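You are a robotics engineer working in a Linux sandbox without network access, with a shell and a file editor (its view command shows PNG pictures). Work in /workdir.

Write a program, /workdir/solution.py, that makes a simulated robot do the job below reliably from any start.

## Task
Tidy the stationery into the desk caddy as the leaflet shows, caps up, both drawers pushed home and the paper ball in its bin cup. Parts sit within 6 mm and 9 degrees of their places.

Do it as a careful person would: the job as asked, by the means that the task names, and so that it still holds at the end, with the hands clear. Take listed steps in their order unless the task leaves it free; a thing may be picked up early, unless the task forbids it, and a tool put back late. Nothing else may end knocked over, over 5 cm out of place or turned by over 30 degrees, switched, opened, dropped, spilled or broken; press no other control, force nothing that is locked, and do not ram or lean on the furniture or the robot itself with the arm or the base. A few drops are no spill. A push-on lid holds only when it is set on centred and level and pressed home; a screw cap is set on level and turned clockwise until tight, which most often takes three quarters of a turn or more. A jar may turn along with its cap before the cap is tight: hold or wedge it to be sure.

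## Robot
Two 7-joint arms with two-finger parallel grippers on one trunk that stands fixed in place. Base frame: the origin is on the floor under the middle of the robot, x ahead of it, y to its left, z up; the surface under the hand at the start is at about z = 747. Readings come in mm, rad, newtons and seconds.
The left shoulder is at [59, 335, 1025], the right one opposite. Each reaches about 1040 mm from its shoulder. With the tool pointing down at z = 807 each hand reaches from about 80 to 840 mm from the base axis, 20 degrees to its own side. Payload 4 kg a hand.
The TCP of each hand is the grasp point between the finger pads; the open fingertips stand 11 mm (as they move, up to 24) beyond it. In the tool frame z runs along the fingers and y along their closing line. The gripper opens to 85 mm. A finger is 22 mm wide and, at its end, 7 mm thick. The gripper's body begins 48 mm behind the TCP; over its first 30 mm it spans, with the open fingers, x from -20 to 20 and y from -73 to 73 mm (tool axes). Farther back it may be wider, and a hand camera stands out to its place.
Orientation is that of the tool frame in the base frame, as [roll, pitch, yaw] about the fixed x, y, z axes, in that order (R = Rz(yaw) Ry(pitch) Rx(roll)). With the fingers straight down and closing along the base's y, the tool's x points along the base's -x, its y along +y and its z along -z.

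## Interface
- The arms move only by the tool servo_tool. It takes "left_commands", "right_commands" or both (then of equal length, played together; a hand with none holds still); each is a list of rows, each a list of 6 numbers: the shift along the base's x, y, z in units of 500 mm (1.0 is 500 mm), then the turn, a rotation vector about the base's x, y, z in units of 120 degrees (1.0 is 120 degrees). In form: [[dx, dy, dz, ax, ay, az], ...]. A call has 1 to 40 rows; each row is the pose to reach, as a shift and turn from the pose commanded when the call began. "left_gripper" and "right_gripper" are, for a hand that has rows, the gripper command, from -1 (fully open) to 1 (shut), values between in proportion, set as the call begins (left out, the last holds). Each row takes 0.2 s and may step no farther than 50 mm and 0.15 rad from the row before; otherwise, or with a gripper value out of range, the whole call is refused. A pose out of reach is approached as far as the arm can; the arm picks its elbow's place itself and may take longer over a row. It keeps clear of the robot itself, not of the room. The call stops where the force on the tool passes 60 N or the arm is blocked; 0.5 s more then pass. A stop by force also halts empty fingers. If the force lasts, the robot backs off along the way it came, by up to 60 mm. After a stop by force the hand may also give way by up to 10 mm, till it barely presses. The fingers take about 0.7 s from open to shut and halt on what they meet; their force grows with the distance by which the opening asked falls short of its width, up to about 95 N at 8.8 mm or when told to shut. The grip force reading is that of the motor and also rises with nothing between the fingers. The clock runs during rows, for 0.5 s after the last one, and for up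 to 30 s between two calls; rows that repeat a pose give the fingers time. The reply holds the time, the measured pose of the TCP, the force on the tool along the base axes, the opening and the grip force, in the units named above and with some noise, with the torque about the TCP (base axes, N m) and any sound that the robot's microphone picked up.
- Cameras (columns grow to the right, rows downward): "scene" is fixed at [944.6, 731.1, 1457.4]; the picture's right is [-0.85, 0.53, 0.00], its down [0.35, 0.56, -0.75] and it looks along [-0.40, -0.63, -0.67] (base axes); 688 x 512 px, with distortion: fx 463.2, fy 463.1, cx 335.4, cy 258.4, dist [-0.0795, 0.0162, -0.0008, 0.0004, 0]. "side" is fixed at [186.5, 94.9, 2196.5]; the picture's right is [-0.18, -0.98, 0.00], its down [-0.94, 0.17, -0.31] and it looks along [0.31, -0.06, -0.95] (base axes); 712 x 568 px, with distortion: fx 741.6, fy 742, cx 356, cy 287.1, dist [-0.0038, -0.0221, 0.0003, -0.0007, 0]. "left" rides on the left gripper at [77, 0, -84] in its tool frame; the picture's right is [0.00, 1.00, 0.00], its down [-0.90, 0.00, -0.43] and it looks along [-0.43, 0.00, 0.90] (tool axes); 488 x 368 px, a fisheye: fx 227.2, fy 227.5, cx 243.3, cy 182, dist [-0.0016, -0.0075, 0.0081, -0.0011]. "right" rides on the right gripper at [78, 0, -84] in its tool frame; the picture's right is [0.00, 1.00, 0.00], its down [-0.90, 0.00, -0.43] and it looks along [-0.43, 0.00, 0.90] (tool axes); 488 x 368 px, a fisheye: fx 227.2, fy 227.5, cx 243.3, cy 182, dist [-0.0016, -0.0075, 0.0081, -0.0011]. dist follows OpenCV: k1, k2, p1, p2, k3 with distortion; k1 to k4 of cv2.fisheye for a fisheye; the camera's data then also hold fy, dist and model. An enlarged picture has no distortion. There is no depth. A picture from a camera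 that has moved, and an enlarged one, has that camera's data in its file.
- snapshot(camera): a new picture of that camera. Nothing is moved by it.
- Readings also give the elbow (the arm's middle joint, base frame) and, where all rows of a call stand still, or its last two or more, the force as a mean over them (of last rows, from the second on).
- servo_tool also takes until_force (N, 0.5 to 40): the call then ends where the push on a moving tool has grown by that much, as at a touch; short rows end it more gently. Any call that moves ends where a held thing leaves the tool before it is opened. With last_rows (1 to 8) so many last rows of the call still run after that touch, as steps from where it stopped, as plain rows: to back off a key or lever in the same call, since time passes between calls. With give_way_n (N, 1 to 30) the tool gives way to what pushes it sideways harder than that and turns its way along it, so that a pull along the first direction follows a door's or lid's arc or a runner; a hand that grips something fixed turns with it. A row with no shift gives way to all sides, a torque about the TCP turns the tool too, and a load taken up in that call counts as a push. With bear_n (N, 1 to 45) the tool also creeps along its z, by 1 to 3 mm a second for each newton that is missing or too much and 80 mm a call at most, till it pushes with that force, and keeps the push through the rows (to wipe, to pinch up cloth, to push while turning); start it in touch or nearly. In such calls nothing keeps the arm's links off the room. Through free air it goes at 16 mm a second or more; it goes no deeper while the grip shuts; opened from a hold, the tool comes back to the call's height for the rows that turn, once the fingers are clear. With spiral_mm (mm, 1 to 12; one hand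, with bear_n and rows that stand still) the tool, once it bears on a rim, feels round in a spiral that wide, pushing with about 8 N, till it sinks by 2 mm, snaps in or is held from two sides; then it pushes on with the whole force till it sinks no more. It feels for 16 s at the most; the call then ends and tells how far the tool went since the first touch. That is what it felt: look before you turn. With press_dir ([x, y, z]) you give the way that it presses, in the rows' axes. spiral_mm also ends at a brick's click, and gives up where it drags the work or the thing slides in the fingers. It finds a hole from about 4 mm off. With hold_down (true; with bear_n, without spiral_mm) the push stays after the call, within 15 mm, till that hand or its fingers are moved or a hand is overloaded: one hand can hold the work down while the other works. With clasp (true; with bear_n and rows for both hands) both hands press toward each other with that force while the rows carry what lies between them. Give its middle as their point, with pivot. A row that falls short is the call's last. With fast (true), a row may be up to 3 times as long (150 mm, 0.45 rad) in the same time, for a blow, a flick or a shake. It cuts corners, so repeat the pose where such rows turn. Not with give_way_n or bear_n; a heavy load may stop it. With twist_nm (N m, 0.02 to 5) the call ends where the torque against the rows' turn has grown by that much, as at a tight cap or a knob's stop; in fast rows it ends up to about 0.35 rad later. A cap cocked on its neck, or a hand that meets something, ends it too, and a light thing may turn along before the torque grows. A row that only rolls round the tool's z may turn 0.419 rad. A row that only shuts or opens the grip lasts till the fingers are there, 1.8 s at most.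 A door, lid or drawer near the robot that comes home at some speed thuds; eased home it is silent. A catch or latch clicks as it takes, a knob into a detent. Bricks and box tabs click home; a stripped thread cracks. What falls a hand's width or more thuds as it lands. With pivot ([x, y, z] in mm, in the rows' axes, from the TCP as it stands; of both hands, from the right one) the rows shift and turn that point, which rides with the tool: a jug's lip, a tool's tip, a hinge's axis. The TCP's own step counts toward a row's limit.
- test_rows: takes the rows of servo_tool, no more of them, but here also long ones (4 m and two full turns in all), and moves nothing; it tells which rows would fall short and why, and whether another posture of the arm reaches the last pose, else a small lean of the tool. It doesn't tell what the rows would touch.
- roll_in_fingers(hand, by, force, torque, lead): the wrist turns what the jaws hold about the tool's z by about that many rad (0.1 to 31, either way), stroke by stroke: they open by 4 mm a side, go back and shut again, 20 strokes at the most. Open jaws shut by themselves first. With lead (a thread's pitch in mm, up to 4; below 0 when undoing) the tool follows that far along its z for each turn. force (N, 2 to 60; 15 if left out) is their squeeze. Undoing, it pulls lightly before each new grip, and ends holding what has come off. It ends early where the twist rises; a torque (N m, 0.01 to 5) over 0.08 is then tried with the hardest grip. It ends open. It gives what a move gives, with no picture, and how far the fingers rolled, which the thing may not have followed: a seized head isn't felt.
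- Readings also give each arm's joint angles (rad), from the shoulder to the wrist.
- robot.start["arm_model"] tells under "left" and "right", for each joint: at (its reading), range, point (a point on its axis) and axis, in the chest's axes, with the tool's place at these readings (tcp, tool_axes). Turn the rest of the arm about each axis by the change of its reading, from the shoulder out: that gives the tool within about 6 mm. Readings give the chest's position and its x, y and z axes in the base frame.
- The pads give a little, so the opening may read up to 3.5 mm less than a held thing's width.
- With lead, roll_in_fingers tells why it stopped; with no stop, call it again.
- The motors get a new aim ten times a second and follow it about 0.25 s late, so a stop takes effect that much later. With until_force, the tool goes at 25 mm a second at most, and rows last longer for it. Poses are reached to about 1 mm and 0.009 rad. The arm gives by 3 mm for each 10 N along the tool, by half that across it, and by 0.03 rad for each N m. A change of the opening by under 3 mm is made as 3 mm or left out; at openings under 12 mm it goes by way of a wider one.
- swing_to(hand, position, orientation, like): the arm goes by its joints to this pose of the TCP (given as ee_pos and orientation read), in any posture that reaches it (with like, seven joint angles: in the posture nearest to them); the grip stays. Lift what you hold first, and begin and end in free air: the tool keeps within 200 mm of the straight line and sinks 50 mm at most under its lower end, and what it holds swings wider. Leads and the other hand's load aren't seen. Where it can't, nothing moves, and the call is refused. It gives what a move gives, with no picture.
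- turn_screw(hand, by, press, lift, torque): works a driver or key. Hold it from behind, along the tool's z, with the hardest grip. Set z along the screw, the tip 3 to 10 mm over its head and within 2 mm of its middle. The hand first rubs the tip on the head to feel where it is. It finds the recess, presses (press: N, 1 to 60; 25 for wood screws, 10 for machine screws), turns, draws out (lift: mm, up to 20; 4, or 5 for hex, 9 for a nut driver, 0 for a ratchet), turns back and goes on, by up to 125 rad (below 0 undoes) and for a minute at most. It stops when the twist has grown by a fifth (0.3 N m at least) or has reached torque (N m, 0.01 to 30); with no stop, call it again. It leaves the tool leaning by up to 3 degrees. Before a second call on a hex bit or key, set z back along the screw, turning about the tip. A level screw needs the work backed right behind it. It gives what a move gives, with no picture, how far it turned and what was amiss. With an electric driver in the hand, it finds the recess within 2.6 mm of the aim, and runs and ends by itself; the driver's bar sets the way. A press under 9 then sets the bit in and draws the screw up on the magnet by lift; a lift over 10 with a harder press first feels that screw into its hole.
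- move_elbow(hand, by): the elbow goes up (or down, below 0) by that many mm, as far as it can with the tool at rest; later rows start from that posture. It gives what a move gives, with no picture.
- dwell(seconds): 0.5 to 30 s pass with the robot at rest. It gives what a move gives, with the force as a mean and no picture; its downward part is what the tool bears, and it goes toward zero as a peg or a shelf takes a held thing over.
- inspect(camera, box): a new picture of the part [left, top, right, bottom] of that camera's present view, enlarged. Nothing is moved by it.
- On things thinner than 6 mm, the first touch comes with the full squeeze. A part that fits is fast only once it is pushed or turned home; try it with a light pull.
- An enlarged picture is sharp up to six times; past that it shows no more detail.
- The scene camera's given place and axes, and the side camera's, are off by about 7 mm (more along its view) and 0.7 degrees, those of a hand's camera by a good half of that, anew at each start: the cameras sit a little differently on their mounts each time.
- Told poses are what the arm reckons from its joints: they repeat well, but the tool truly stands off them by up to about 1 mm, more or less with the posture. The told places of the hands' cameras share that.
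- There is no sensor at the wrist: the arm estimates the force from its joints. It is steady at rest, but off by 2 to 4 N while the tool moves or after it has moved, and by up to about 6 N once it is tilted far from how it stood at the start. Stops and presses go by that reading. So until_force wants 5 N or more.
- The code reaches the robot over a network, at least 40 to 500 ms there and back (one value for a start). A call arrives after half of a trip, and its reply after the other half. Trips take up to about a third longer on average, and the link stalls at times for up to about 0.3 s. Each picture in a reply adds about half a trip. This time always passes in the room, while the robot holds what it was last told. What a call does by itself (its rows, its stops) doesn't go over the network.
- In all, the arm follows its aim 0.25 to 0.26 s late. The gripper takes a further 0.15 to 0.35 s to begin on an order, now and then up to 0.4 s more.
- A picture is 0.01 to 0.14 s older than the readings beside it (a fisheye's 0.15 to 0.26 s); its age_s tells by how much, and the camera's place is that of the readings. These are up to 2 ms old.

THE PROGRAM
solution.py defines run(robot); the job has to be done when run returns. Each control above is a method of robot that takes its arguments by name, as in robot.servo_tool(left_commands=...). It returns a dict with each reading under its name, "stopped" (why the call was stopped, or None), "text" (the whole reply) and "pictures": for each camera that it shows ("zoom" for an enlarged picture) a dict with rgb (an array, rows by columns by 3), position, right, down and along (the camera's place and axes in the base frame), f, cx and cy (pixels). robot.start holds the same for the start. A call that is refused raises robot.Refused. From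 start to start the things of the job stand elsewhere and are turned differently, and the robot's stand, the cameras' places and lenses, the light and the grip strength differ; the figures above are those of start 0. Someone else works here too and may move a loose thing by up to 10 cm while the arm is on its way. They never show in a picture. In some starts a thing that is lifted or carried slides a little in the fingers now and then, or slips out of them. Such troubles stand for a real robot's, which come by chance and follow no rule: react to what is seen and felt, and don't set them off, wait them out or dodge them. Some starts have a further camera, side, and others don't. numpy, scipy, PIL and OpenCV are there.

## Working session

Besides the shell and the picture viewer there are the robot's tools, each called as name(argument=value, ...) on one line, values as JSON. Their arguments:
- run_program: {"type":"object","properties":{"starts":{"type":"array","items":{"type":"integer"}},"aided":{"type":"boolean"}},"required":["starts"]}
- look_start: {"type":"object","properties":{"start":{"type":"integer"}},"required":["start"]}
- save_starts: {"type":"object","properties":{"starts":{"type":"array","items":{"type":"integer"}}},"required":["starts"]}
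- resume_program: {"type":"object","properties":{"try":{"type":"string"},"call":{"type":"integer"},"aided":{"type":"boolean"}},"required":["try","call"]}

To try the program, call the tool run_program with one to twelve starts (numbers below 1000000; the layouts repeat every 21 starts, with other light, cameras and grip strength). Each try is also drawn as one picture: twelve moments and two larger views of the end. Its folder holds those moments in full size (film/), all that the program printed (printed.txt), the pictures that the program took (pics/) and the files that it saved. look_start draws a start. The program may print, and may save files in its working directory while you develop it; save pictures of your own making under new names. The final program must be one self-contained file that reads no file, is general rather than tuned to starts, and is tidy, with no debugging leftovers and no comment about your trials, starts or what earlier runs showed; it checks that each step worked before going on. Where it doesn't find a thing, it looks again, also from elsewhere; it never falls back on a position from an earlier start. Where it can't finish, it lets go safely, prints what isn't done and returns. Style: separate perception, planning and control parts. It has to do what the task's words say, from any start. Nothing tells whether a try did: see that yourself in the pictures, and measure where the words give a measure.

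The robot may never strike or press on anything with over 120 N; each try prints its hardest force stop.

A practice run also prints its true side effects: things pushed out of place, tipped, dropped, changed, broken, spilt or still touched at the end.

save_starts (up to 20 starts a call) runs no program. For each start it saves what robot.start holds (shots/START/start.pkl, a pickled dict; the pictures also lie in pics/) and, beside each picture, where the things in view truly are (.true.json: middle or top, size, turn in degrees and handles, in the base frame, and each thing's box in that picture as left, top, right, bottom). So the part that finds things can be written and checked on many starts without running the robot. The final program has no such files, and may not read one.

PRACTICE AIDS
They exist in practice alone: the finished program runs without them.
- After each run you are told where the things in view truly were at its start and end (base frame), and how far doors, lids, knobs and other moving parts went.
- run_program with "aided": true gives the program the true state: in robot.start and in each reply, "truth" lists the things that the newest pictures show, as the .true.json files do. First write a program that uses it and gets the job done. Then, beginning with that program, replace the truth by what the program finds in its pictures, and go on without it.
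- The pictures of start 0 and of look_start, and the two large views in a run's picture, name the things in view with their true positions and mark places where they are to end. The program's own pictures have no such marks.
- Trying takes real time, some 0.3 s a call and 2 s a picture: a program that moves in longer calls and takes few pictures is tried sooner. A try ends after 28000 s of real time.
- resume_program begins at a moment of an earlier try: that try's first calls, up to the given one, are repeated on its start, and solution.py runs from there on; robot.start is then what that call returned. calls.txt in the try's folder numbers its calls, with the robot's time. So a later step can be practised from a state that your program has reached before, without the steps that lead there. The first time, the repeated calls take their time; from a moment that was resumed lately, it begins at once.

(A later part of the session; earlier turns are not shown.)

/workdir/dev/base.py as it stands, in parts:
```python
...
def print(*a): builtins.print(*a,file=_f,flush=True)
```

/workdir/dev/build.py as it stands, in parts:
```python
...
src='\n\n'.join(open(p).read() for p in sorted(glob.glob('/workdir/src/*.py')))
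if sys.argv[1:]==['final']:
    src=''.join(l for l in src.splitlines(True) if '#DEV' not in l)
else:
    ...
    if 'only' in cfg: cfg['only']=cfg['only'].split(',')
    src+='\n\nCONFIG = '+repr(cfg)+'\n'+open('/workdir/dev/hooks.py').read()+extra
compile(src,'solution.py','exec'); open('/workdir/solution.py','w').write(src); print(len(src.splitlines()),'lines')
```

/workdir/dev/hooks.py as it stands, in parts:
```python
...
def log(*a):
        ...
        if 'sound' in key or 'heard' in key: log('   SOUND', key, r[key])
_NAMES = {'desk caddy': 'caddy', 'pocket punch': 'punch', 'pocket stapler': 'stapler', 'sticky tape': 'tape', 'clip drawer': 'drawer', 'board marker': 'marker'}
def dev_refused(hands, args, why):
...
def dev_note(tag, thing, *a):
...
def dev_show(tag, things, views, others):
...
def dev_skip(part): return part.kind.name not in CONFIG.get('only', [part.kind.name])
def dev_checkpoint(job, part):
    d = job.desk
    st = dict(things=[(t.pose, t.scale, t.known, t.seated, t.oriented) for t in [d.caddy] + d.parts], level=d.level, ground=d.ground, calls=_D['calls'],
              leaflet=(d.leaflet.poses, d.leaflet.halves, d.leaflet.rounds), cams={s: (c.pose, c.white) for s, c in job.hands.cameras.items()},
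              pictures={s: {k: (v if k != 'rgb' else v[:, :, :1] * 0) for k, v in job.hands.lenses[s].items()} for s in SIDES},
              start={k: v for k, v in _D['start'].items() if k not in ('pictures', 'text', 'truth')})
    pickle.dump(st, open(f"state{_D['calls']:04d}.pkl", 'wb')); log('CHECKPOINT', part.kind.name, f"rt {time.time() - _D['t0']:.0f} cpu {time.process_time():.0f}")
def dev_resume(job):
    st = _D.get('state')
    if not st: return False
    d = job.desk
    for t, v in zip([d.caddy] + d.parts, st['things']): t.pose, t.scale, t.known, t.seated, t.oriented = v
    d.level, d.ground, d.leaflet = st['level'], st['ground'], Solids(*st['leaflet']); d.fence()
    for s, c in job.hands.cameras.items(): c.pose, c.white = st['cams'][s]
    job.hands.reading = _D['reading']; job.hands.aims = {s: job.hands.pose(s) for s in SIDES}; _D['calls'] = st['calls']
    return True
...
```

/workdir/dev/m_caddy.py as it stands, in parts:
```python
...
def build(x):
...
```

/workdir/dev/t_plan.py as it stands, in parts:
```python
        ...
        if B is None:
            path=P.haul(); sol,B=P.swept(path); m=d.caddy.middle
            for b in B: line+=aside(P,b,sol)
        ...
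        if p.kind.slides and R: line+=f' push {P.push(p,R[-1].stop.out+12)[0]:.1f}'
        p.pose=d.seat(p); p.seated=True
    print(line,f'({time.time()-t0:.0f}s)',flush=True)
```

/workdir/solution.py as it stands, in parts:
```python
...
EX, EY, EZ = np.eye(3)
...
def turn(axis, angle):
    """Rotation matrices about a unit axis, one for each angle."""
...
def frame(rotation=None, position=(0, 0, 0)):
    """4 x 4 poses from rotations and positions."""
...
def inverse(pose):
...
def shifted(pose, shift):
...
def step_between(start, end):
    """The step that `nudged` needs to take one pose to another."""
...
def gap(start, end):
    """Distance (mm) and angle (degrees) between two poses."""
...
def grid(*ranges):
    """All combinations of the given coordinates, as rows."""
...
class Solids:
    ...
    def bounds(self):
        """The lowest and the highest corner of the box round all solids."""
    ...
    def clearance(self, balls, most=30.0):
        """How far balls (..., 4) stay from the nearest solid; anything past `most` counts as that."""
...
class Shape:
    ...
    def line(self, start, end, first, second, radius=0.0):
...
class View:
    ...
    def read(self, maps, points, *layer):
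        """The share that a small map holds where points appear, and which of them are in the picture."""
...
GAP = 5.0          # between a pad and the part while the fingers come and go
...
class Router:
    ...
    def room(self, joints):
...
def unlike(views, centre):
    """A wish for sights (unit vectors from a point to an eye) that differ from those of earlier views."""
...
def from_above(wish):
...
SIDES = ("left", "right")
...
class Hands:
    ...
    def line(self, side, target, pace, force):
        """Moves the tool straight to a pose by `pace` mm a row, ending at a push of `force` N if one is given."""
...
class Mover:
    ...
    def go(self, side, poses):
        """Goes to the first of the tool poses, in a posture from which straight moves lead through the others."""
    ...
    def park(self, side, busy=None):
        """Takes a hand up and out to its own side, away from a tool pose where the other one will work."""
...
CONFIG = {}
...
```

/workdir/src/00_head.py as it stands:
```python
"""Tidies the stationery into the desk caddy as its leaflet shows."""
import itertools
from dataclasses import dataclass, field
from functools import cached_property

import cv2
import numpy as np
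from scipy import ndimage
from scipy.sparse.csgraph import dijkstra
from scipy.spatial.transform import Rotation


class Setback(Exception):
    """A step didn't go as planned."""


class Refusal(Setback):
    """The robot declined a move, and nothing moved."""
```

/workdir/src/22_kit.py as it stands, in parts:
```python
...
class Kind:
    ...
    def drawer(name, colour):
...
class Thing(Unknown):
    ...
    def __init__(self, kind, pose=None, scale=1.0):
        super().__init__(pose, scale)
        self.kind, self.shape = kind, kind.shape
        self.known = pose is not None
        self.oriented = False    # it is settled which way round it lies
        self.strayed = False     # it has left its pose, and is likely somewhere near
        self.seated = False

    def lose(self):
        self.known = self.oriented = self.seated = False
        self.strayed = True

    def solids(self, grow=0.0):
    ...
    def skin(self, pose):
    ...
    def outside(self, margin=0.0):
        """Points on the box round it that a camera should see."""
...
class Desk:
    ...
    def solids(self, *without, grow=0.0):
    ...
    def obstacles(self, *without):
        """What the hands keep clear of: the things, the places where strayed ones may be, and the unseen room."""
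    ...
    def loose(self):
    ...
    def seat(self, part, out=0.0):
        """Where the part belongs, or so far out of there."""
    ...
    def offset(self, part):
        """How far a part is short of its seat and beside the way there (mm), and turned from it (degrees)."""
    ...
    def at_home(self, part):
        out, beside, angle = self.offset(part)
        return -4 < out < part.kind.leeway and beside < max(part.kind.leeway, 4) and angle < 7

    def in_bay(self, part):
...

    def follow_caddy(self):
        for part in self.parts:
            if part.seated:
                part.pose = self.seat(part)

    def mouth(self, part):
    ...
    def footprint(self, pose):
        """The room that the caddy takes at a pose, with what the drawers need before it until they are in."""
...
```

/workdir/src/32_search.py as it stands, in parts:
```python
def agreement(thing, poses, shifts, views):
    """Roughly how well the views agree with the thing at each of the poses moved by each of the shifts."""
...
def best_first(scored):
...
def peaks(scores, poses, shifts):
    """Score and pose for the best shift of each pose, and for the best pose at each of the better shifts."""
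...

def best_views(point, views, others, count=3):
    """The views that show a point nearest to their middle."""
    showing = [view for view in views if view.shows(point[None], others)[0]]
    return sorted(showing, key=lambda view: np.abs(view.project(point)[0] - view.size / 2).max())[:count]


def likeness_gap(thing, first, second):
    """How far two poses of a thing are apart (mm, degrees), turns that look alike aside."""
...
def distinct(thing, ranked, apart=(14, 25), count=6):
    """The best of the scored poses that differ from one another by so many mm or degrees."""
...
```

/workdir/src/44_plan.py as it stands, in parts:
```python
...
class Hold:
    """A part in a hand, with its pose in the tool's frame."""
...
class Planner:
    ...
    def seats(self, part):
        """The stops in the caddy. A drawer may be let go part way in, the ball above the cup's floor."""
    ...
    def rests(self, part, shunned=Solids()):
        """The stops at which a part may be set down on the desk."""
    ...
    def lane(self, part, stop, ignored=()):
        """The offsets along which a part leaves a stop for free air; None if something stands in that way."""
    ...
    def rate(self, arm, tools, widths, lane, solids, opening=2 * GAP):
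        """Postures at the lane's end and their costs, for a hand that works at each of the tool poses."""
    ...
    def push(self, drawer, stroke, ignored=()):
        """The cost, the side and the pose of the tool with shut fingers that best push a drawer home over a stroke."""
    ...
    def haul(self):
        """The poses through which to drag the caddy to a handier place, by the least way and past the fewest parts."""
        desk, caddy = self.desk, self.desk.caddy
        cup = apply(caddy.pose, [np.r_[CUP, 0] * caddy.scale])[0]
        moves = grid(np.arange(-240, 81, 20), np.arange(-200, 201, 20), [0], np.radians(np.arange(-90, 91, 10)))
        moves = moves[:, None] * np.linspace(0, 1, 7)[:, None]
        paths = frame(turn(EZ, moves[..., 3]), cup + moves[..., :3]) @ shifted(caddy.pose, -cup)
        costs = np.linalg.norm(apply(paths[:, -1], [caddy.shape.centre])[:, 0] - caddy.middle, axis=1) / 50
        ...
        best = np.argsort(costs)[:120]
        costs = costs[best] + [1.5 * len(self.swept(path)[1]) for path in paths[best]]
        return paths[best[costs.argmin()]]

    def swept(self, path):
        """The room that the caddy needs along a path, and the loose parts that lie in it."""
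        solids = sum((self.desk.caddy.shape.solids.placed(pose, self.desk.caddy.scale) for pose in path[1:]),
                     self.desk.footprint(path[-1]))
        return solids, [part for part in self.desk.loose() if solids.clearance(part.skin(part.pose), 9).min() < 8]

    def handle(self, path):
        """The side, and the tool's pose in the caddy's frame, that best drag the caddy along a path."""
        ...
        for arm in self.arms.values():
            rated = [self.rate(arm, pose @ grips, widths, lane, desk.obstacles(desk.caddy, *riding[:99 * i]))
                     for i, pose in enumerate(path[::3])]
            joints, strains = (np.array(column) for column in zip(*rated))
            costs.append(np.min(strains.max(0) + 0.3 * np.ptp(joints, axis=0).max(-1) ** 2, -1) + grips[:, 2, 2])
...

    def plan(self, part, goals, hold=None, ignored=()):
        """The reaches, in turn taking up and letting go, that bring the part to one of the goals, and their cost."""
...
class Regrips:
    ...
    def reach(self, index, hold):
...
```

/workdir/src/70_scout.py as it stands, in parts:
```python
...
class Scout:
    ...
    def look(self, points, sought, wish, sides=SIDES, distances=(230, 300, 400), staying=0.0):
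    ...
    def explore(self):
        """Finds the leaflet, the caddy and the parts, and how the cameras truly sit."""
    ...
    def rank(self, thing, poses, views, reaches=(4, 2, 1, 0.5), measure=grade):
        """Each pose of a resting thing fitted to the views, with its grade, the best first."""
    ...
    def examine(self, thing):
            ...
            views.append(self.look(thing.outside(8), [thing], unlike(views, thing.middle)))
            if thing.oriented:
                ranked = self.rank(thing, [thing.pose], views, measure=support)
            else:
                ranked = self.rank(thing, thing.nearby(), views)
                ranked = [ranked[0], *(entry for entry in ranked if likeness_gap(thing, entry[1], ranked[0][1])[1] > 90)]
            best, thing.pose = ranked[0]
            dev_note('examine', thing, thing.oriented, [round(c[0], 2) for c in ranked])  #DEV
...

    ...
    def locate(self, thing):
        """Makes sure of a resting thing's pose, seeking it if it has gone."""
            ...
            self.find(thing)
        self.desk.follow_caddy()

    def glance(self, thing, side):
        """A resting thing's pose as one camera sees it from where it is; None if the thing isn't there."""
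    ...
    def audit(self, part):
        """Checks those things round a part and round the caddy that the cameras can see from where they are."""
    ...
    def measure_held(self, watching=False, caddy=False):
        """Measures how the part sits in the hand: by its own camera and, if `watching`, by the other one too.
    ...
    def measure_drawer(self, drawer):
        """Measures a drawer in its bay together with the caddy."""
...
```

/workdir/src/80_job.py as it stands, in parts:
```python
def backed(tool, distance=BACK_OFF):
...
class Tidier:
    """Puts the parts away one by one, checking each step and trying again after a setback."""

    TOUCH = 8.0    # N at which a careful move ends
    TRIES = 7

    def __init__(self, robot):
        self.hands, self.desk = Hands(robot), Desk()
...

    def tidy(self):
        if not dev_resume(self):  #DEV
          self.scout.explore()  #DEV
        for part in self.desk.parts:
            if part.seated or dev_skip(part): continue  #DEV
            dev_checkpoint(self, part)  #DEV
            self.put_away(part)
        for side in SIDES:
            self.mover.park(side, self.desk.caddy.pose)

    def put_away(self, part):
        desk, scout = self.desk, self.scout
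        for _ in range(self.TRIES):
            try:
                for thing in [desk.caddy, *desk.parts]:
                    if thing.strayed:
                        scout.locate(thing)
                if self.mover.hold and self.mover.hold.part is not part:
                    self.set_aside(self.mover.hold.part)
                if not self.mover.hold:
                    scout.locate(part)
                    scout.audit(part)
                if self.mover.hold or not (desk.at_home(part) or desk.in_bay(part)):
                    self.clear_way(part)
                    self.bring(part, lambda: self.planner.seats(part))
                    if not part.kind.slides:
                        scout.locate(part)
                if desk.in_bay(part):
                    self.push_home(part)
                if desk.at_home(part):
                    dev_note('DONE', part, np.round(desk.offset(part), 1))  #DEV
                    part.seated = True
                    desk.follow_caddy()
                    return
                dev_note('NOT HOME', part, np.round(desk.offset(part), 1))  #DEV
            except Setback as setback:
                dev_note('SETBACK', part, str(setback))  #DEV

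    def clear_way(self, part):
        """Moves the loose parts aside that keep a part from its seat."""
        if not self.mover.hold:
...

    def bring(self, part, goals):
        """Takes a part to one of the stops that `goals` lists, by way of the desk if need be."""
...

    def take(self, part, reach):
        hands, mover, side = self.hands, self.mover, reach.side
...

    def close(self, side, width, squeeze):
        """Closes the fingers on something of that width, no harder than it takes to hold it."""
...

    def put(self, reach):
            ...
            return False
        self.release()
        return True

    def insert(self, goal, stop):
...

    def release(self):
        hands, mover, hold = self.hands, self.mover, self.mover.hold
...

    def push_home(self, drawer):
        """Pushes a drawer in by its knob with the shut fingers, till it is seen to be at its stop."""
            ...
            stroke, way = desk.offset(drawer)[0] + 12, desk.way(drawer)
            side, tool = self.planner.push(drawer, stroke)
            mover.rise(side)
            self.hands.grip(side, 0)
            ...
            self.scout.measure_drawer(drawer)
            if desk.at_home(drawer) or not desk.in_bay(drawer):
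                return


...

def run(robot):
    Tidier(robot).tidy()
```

```bash
cd /workdir && python3 - <<'E'
def sub(path, old, new):
    s=open(path).read(); assert s.count(old)==1,(path,old[:60],s.count(old)); open(path,'w').write(s.replace(old,new))
k='src/22_kit.py'
sub(k,'''        self.seated = False

    def lose(self):
        self.known = self.oriented = self.seated = False
        self.strayed = True
''','''        self.stowed = None       # its pose in the caddy's frame, once it is in its place

    @property
    def seated(self):
        return self.stowed is not None

    def lose(self):
        self.known, self.oriented, self.strayed, self.stowed = False, False, True, None
''')
sub(k,'''    def follow_caddy(self):
        for part in self.parts:
            if part.seated:
                part.pose = self.seat(part)
''','''    def settle(self, part):
        """Counts a part as put away, or no longer, by where it lies; gives whether it is."""
        part.stowed = inverse(self.caddy.pose) @ part.pose if self.at_home(part) else None
        return part.seated

    def follow_caddy(self):
        for part in self.parts:
            if part.seated:
                part.pose = self.caddy.pose @ part.stowed
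''')
sub(k,'''        return -4 < out < part.kind.leeway and beside < max(part.kind.leeway, 4) and angle < 7
''','''        return -4 < out < part.kind.leeway and beside < max(part.kind.leeway, 4) and angle < 7 and part.known
''')
c='src/70_scout.py'
sub(c,'''            if thing.oriented:
                ranked = self.rank(thing, [thing.pose], views, measure=support)
            else:
''','''            if thing.oriented:
                ranked = self.rank(thing, [thing.pose], views, measure=support)
                if ranked[0][0] < 0.65:
                    ranked = best_first(ranked + self.rank(thing, shoves(thing, views), views, measure=support))[:1]
            else:
''')
sub('src/32_search.py','''def best_views(''','''def shoves(thing, views):
    """The likeliest poses, best first, for a resting thing that has shifted or turned a little."""
    poses = frame(turn(EZ, np.radians(np.arange(-20, 21, 5))), thing.middle) @ shifted(thing.pose, -thing.middle)
    shifts = grid(np.arange(-24, 25, 3), np.arange(-24, 25, 3), [0])
    return distinct(thing, best_first(peaks(agreement(thing, poses, shifts, views), poses, shifts)), (6, 8), 3)


def best_views(''')
sub(c,'''        self.desk.follow_caddy()

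    def glance(''','''        if thing is self.desk.caddy:
            self.desk.follow_caddy()

    def glance(''')
sub(c,'''        desk.follow_caddy()
        dev_note('drawer',''','''        desk.settle(drawer)
        desk.follow_caddy()
        dev_note('drawer',''')
open(c,'a').write('''
    def review(self):
        """Looks over the caddy once more; a part that has left its place no longer counts as put away."""
        desk, caddy = self.desk, self.desk.caddy
        self.locate(caddy)
        points, views = np.r_[caddy.outside(), caddy.middle + [80 * EZ]], []
        for _ in range(3):
            views.append(self.look(points, [caddy, *desk.parts], from_above(unlike(views, caddy.middle)), distances=(400,)))
        for part in (part for part in desk.parts if part.seated):
            if part.kind.slides:
                self.measure_drawer(part)
                continue
            score, pose = self.rank(part, [part.pose], views, (3, 1.5, 0.8), support)[0]
            dev_note('review', part, round(score, 2), np.round(likeness_gap(part, pose, part.pose), 1))  #DEV
            if score < self.THERE or likeness_gap(part, pose, part.pose)[0] > 3:
                self.locate(part)
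                desk.settle(part)
        dev_show('review', desk.parts, views, caddy.solids())  #DEV
''')
j='src/80_job.py'
s=open(j).read()
a=s.index('    def tidy(self):'); b=s.index('    def bring(')
s=s[:a]+'''    def tidy(self):
        if not dev_resume(self):  #DEV
          self.scout.explore()  #DEV
        #FINAL self.scout.explore()
        for _ in range(self.ROUNDS):
            for part in self.desk.parts:
                if not part.seated:
                    if dev_skip(part): continue  #DEV
                    dev_checkpoint(self, part)  #DEV
                    self.persist(self.put_away, part)
            self.let_go()
            self.persist(self.scout.review)
            if not [name for name in self.undone() if name in CONFIG.get('only', [name])]: return  #DEV
            if not self.undone():
                return

    def undone(self):
        return [part.kind.name for part in self.desk.parts if not part.seated]

    def persist(self, step, *arguments):
        """Tries a step until it works; before each try, finds again what has strayed."""
        for _ in range(self.TRIES):
            try:
                for thing in [self.desk.caddy, *self.desk.parts]:
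                    if thing.strayed:
                        self.scout.locate(thing)
                return step(*arguments)
            except Setback as setback:
                dev_note('SETBACK', arguments[0] if arguments else None, str(setback))  #DEV
                print(f"Setback: {setback}")

    def put_away(self, part):
        desk, scout, mover = self.desk, self.scout, self.mover
        if mover.hold and mover.hold.part is not part:
            self.let_go()
        if not mover.hold:
            scout.locate(part)
            scout.audit(part)
        if mover.hold or not (desk.at_home(part) or desk.in_bay(part)):
            self.clear_way(part)
            self.bring(part, lambda: self.planner.seats(part))
            if not part.kind.slides:
                scout.locate(part)
        if desk.in_bay(part):
            self.push_home(part)
        dev_note('DONE' if desk.at_home(part) else 'NOT HOME', part, np.round(desk.offset(part), 1))  #DEV
        if not desk.settle(part):
            raise Setback(f"the {part.kind.name} isn't home")

    def clear_way(self, part):
        """Moves aside the loose parts that keep a part from its seat, and the caddy if that isn't enough."""
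        if self.mover.hold:
            if self.planner.plan(part, self.planner.seats(part), self.mover.hold)[0]:
                return
            self.let_go()
            self.scout.locate(part)
        blockers = self.planner.blockers(part)
        if blockers is None:
            self.move_caddy()
            self.scout.locate(part)
            blockers = self.planner.blockers(part) or []
        self.set_aside(blockers, self.desk.footprint(self.desk.caddy.pose) + part.solids())

    def set_aside(self, parts, room):
        for part in parts:
            dev_note('blocker', part)  #DEV
            self.scout.locate(part)
            self.bring(part, lambda: self.planner.rests(part, room))

    def move_caddy(self):
        """Drags the caddy by its cup to where the hands can work on it."""
        hands, mover, caddy = self.hands, self.mover, self.desk.caddy
        self.scout.locate(caddy)
        path = self.planner.haul()
        dev_note('HAUL', caddy, step_between(path[0], path[-1]) * [1, 1, 1, 57, 57, 57])  #DEV
        if sum(gap(path[0], path[-1])) < 1:
            raise Setback("the caddy stands well, but a part can't be got into it")
        self.set_aside(*self.planner.swept(path))
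        side, grip = self.planner.handle(path)
        with self.fingers_round(caddy, side, path @ grip, CUP_WALL):
            hands.grip(side, 0)
            for tool in path[1:] @ grip:
                stuck = mover.line(side, shifted(tool, EZ), 6, 3 * self.TOUCH)
                caddy.pose = shifted(hands.pose(side), -EZ) @ inverse(grip)
                self.desk.follow_caddy()
                if stuck:
                    break
        self.open_and_back(side, CUP_WALL)
        self.scout.locate(caddy)
        dev_note('HAULED', caddy, step_between(path[-1], caddy.pose) * [1, 1, 1, 57, 57, 57])  #DEV

'''+s[b:]
a=s.index('    def take('); b=s.index('    def close(')
s=s[:a]+'''    @contextmanager
    def fingers_round(self, thing, side, tools, width):
        """Brings open fingers round a thing at the first of some tool poses; a setback there takes them away again."""
        grip = inverse(thing.pose) @ tools[0]
        self.mover.rise(side)
        self.hands.grip(side, width + 2 * GAP)
        self.mover.go(side, [backed(tools[0]), *tools])
        pose = self.scout.glance(thing, side)
        if pose is None:
            raise Setback(f"the {thing.kind.name} isn't where it was")
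        thing.pose = pose
        try:
            if self.mover.line(side, pose @ grip, 4, self.TOUCH, 1.5):
                raise Setback(f"the fingers met something at the {thing.kind.name}")
            yield
        except Setback:
            self.open_and_back(side, width)
            raise

    def open_and_back(self, side, width):
        self.mover.hold = None
        self.hands.grip(side, width + 2 * GAP)
        self.mover.line(side, backed(self.hands.pose(side)), 8)

    def take(self, part, reach):
        hands, side, rise = self.hands, reach.side, reach.stop.lane[-1]
        with self.fingers_round(part, side, [reach.tool, shifted(reach.tool, rise)], reach.width):
            self.close(side, reach.width, part.kind.squeeze)
        self.mover.hold = Hold(side, part, inverse(hands.pose(side)) @ part.pose, reach.width)
        self.mover.line(side, shifted(hands.pose(side), rise), 10)
        self.scout.measure_held()

'''+s[b:]
s=s.replace('''        self.release()
        return True
''','''        self.open_and_back(hold.side, hold.width)
        hold.part.pose = self.desk.seat(hold.part) if stop.out and not hold.part.kind.slides else hold.part.pose
        return True
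''')
a=s.index('    def release(self):'); b=s.index('    def push_home(')
s=s[:a]+'''    def let_go(self):
        """Sets down what is held: at a free place if there is a way to one, else straight below the hand."""
        mover = self.mover
        with suppress(Setback):
            if mover.hold:
                part = mover.hold.part
                self.bring(part, lambda: self.planner.rests(part))
        with suppress(Setback):
            if mover.hold:
                drop = mover.hold.part.solids().bounds()[0][2] - self.desk.level + 1
                mover.line(mover.hold.side, shifted(self.hands.pose(mover.hold.side), -drop * EZ), 4, self.TOUCH)
        if mover.hold:
            mover.hold.part.lose()
            self.open_and_back(mover.hold.side, mover.hold.width)

    def withdraw(self):
        """Leaves the hands empty and clear of everything."""
        with suppress(Setback):
            self.let_go()
        for side in SIDES:
            with suppress(Setback):
                self.mover.park(side, self.desk.caddy.pose)

'''+s[b:]
s=s.replace('''            side, tool = self.planner.push(drawer, stroke)
''','''            cost, side, tool = self.planner.push(drawer, stroke)
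            if not np.isfinite(cost):
                raise Setback(f"no room to push the {drawer.kind.name}")
''').replace('''            if desk.at_home(drawer) or not desk.in_bay(drawer):''','''            if drawer.seated or not desk.in_bay(drawer):''')
s=s.replace('''    TRIES = 7
''','''    TRIES = 7
    ROUNDS = 2
''')
s=s[:s.index('def run(robot)')]+'''def run(robot):
    tidier = Tidier(robot)
    try:
        tidier.tidy()
    except Setback as setback:
        print(f"Giving up: {setback}")
    finally:
        tidier.withdraw()
        undone = tidier.undone()
        print("Not done: " + ", ".join(undone) if undone else "All parts are in the caddy.")
'''
open(j,'w').write(s)
sub('src/44_plan.py','''        """The room that the caddy needs along a path, and the loose parts that lie in it."""''','''        """The loose parts that lie in the room that the caddy needs along a path, and that room."""''')
sub('src/44_plan.py','''        return solids, [part for part in self.desk.loose() if solids.clearance(part.skin(part.pose), 9).min() < 8]''','''        return [part for part in self.desk.loose() if solids.clearance(part.skin(part.pose), 9).min() < 8], solids''')
sub('src/44_plan.py','len(self.swept(path)[1])','len(self.swept(path)[0])')
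sub('src/44_plan.py','''            rated = [self.rate(arm, pose @ grips, widths, lane, desk.obstacles(desk.caddy, *riding[:99 * i]))
                     for i, pose in enumerate(path[::3])]
''','''            rated = [self.rate(arm, path[0] @ grips, widths, lane, desk.obstacles(desk.caddy))]
            rated += [self.rate(arm, pose @ grips, widths, lane, desk.obstacles(desk.caddy, *riding)) for pose in path[3::3]]
''')
sub('src/00_head.py','from dataclasses','from contextlib import contextmanager, suppress\nfrom dataclasses')
sub('dev/t_plan.py','sol,B=P.swept(path)','B,sol=P.swept(path)')
sub('dev/t_plan.py','p.pose=d.seat(p); p.seated=True','p.pose=d.seat(p); d.settle(p)')
sub('dev/hooks.py','(t.pose, t.scale, t.known, t.seated, t.oriented) for','(t.pose, t.scale, t.known, t.stowed, t.oriented) for')
sub('dev/hooks.py','t.pose, t.scale, t.known, t.seated, t.oriented = v','t.pose, t.scale, t.known, t.stowed, t.oriented = v')
sub('dev/build.py','''    src=''.join(l for l in src.splitlines(True) if '#DEV' not in l)''','''    src=''.join(l.replace('#FINAL ','') for l in src.splitlines(True) if '#DEV' not in l)''')
sub('dev/hooks.py','''_NAMES = {''','''def print(*a): log('PRINT', *a)
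_NAMES = {''')
E
python3 dev/build.py final && python3 -m pyflakes solution.py; python3 dev/build.py
```

```text
2554 lines
2671 lines
python3.13: No module named pyflakes
```

run_program(starts=[64,83,76,74], aided=true)

```text
start 64: the program ran to its end; ended at 1462 s after 949 calls; force stops 0; side effects: none; picture: runs/015_start64/film.png
truly, at the start (base frame, mm): desk caddy middle [663.0, -70.0, 806.0], turned -89.0 degrees; pocket punch middle [674.0, 168.0, 774.0], turned 106.0 degrees; pocket stapler middle [562.0, 412.0, 771.0], turned -72.0 degrees; memo block middle [726.0, -388.0, 794.0], turned -2.0 degrees; paste stick middle [470.0, -203.0, 805.0], turned -156.0 degrees; correction fluid middle [577.0, 238.0, 793.0], turned 6.0 degrees; board marker middle [626.0, -331.0, 766.0], turned -93.0 degrees; board marker middle [607.0, -429.0, 766.0], turned 90.0 degrees; sticky tape middle [547.0, 122.0, 764.0], turned 3.0 degrees; staple box middle [751.0, 308.0, 766.0], turned 38.0 degrees; clip drawer middle [400.0, 43.0, 774.0], turned -179.0 degrees; clip drawer middle [793.0, -85.0, 774.0], turned 1.0 degrees; paper ball middle [559.0, -262.0, 773.0], turned -76.0 degrees
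truly, at the end (base frame, mm): desk caddy middle [663.0, -70.0, 806.0], turned -89.0 degrees; pocket punch middle [708.0, 32.0, 814.0], turned 118.0 degrees; pocket stapler middle [669.0, 49.0, 811.0], turned 118.0 degrees; memo block middle [710.0, -41.0, 800.0], turned 91.0 degrees; paste stick middle [712.0, -97.0, 811.0], turned -50.0 degrees; correction fluid middle [616.0, 48.0, 799.0], turned 30.0 degrees; board marker middle [616.0, -105.0, 827.0], turned -78.0 degrees; board marker middle [662.0, -101.0, 827.0], turned -152.0 degrees; sticky tape middle [639.0, 1.0, 810.0], turned -11.0 degrees; staple box middle [641.0, -58.0, 812.0], turned -88.0 degrees; clip drawer middle [632.0, 2.0, 780.0], turned -89.0 degrees; clip drawer middle [633.0, -58.0, 780.0], turned -89.0 degrees; paper ball middle [665.0, -165.0, 777.0], turned -86.0 degrees
truly, parts that move: end desk cable flap turns from 0 (shut) to 95 (open) degrees: -0 at the start, -0 to -0 on the way, -0 at the end

start 83: the program ran to its end; ended at 2095 s after 1063 calls; force stops 0; side effects: none; picture: runs/015_start83/film.png
truly, at the start (base frame, mm): desk caddy middle [792.0, -90.0, 804.0], turned 168.0 degrees; pocket punch middle [612.0, 294.0, 772.0], turned 93.0 degrees; pocket stapler middle [706.0, 408.0, 769.0], turned -106.0 degrees; memo block middle [744.0, -352.0, 791.0], turned 110.0 degrees; paste stick middle [647.0, -254.0, 802.0], turned 123.0 degrees; correction fluid middle [608.0, 188.0, 791.0], turned -56.0 degrees; board marker middle [459.0, -283.0, 764.0], turned -83.0 degrees; board marker middle [599.0, -374.0, 764.0], turned 117.0 degrees; sticky tape middle [535.0, 437.0, 762.0], turned -115.0 degrees; staple box middle [705.0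, 296.0, 764.0], turned -105.0 degrees; clip drawer middle [705.0, 115.0, 772.0], turned -52.0 degrees; clip drawer middle [531.0, -42.0, 772.0], turned -121.0 degrees; paper ball middle [520.0, -159.0, 771.0], turned -107.0 degrees
truly, at the end (base frame, mm): desk caddy middle [664.0, -231.0, 803.0], turned -168.0 degrees; pocket punch middle [770.0, -256.0, 810.0], turned 54.0 degrees; pocket stapler middle [779.0, -216.0, 808.0], turned 54.0 degrees; memo block middle [701.0, -272.0, 797.0], turned -168.0 degrees; paste stick middle [644.0, -284.0, 808.0], turned 127.0 degrees; correction fluid middle [768.0, -165.0, 797.0], turned -87.0 degrees; board marker middle [623.0, -195.0, 824.0], turned -157.0 degrees; board marker middle [633.0, -238.0, 824.0], turned -157.0 degrees; sticky tape middle [727.0, -196.0, 807.0], turned -76.0 degrees; staple box middle [672.0, -209.0, 809.0], turned -168.0 degrees; clip drawer middle [728.0, -188.0, 778.0], turned -169.0 degrees; clip drawer middle [669.0, -201.0, 778.0], turned -169.0 degrees; paper ball middle [580.0, -285.0, 777.0], turned 27.0 degrees
truly, parts that move: end desk cable flap turns from 0 (shut) to 95 (open) degrees: -0 at the start, -0 to -0 on the way, -0 at the end

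start 76: the program ran to its end; ended at 1425 s after 898 calls; force stops 0; side effects: none; picture: runs/015_start76/film.png
truly, at the start (base frame, mm): desk caddy middle [676.0, -26.0, 791.0], turned 96.0 degrees; pocket punch middle [563.0, 284.0, 760.0], turned 111.0 degrees; pocket stapler middle [586.0, 180.0, 757.0], turned 178.0 degrees; memo block middle [775.0, -235.0, 779.0], turned -122.0 degrees; paste stick middle [609.0, -234.0, 790.0], turned 55.0 degrees; correction fluid middle [560.0, -154.0, 779.0], turned 13.0 degrees; board marker middle [427.0, -211.0, 752.0], turned -113.0 degrees; board marker middle [667.0, -392.0, 752.0], turned 111.0 degrees; sticky tape middle [669.0, 337.0, 750.0], turned 76.0 degrees; staple box middle [539.0, 413.0, 752.0], turned -106.0 degrees; clip drawer middle [369.0, 208.0, 759.0], turned -124.0 degrees; clip drawer middle [503.0, 46.0, 759.0], turned 80.0 degrees; paper ball middle [547.0, -270.0, 758.0], turned -102.0 degrees; desk caddy leaflet middle [855.0, 295.0, 873.0], turned -89.0 degrees
truly, at the end (base frame, mm): desk caddy middle [676.0, -26.0, 791.0], turned 95.0 degrees; pocket punch middle [637.0, -131.0, 799.0], turned -68.0 degrees; pocket stapler middle [678.0, -144.0, 796.0], turned -68.0 degrees; memo block middle [631.0, -58.0, 785.0], turned -84.0 degrees; paste stick middle [626.0, -1.0, 796.0], turned 137.0 degrees; correction fluid middle [731.0, -138.0, 785.0], turned 64.0 degrees; board marker middle [717.0, 11.0, 812.0], turned -43.0 degrees; board marker middle [671.0, 6.0, 812.0], turned -73.0 degrees; sticky tape middle [704.0, -95.0, 795.0], turned 24.0 degrees; staple box middle [699.0, -36.0, 797.0], turned 95.0 degrees; clip drawer middle [712.0, -95.0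, 765.0], turned 96.0 degrees; clip drawer middle [706.0, -35.0, 765.0], turned 95.0 degrees; paper ball middle [631.0, 71.0, 763.0], turned -129.0 degrees
truly, parts that move: end desk cable flap turns from 0 (shut) to 95 (open) degrees: -0 at the start, -0 to -0 on the way, -0 at the end

start 74: the program ran to its end; ended at 1691 s after 1032 calls; force stops 0; side effects: none; picture: runs/015_start74/film.png
truly, at the start (base frame, mm): desk caddy middle [543.0, 69.0, 806.0], turned -4.0 degrees; pocket punch middle [625.0, 465.0, 774.0], turned 104.0 degrees; pocket stapler middle [498.0, 388.0, 771.0], turned -40.0 degrees; memo block middle [759.0, -387.0, 794.0], turned 106.0 degrees; paste stick middle [758.0, -231.0, 805.0], turned 147.0 degrees; correction fluid middle [739.0, 166.0, 793.0], turned 92.0 degrees; board marker middle [583.0, -228.0, 766.0], turned -89.0 degrees; board marker middle [423.0, -296.0, 766.0], turned 94.0 degrees; sticky tape middle [462.0, 215.0, 765.0], turned -131.0 degrees; staple box middle [704.0, 345.0, 766.0], turned 140.0 degrees; clip drawer middle [598.0, 309.0, 774.0], turned -177.0 degrees; clip drawer middle [472.0, -111.0, 774.0], turned -152.0 degrees; paper ball middle [651.0, -134.0, 773.0], turned -117.0 degrees
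truly, at the end (base frame, mm): desk caddy middle [526.0, 4.0, 806.0], turned 0.0 degrees; pocket punch middle [425.0, 52.0, 814.0], turned -123.0 degrees; pocket stapler middle [408.0, 13.0, 811.0], turned -123.0 degrees; memo block middle [498.0, 51.0, 800.0], turned -180.0 degrees; paste stick middle [556.0, 52.0, 811.0], turned 155.0 degrees; correction fluid middle [408.0, -40.0, 799.0], turned 112.0 degrees; board marker middle [557.0, -41.0, 827.0], turned -49.0 degrees; board marker middle [557.0, 3.0, 827.0], turned -48.0 degrees; sticky tape middle [455.0, -18.0, 810.0], turned 41.0 degrees; staple box middle [513.0, -18.0, 812.0], turned 0.0 degrees; clip drawer middle [452.0, -26.0, 780.0], turned 0.0 degrees; clip drawer middle [514.0, -26.0, 780.0], turned 0.0 degrees; paper ball middle [613.0, 21.0, 777.0], turned -88.0 degrees
truly, parts that move: end desk cable flap turns from 0 (shut) to 95 (open) degrees: -0 at the start, -0 to -0 on the way, -0 at the end
```

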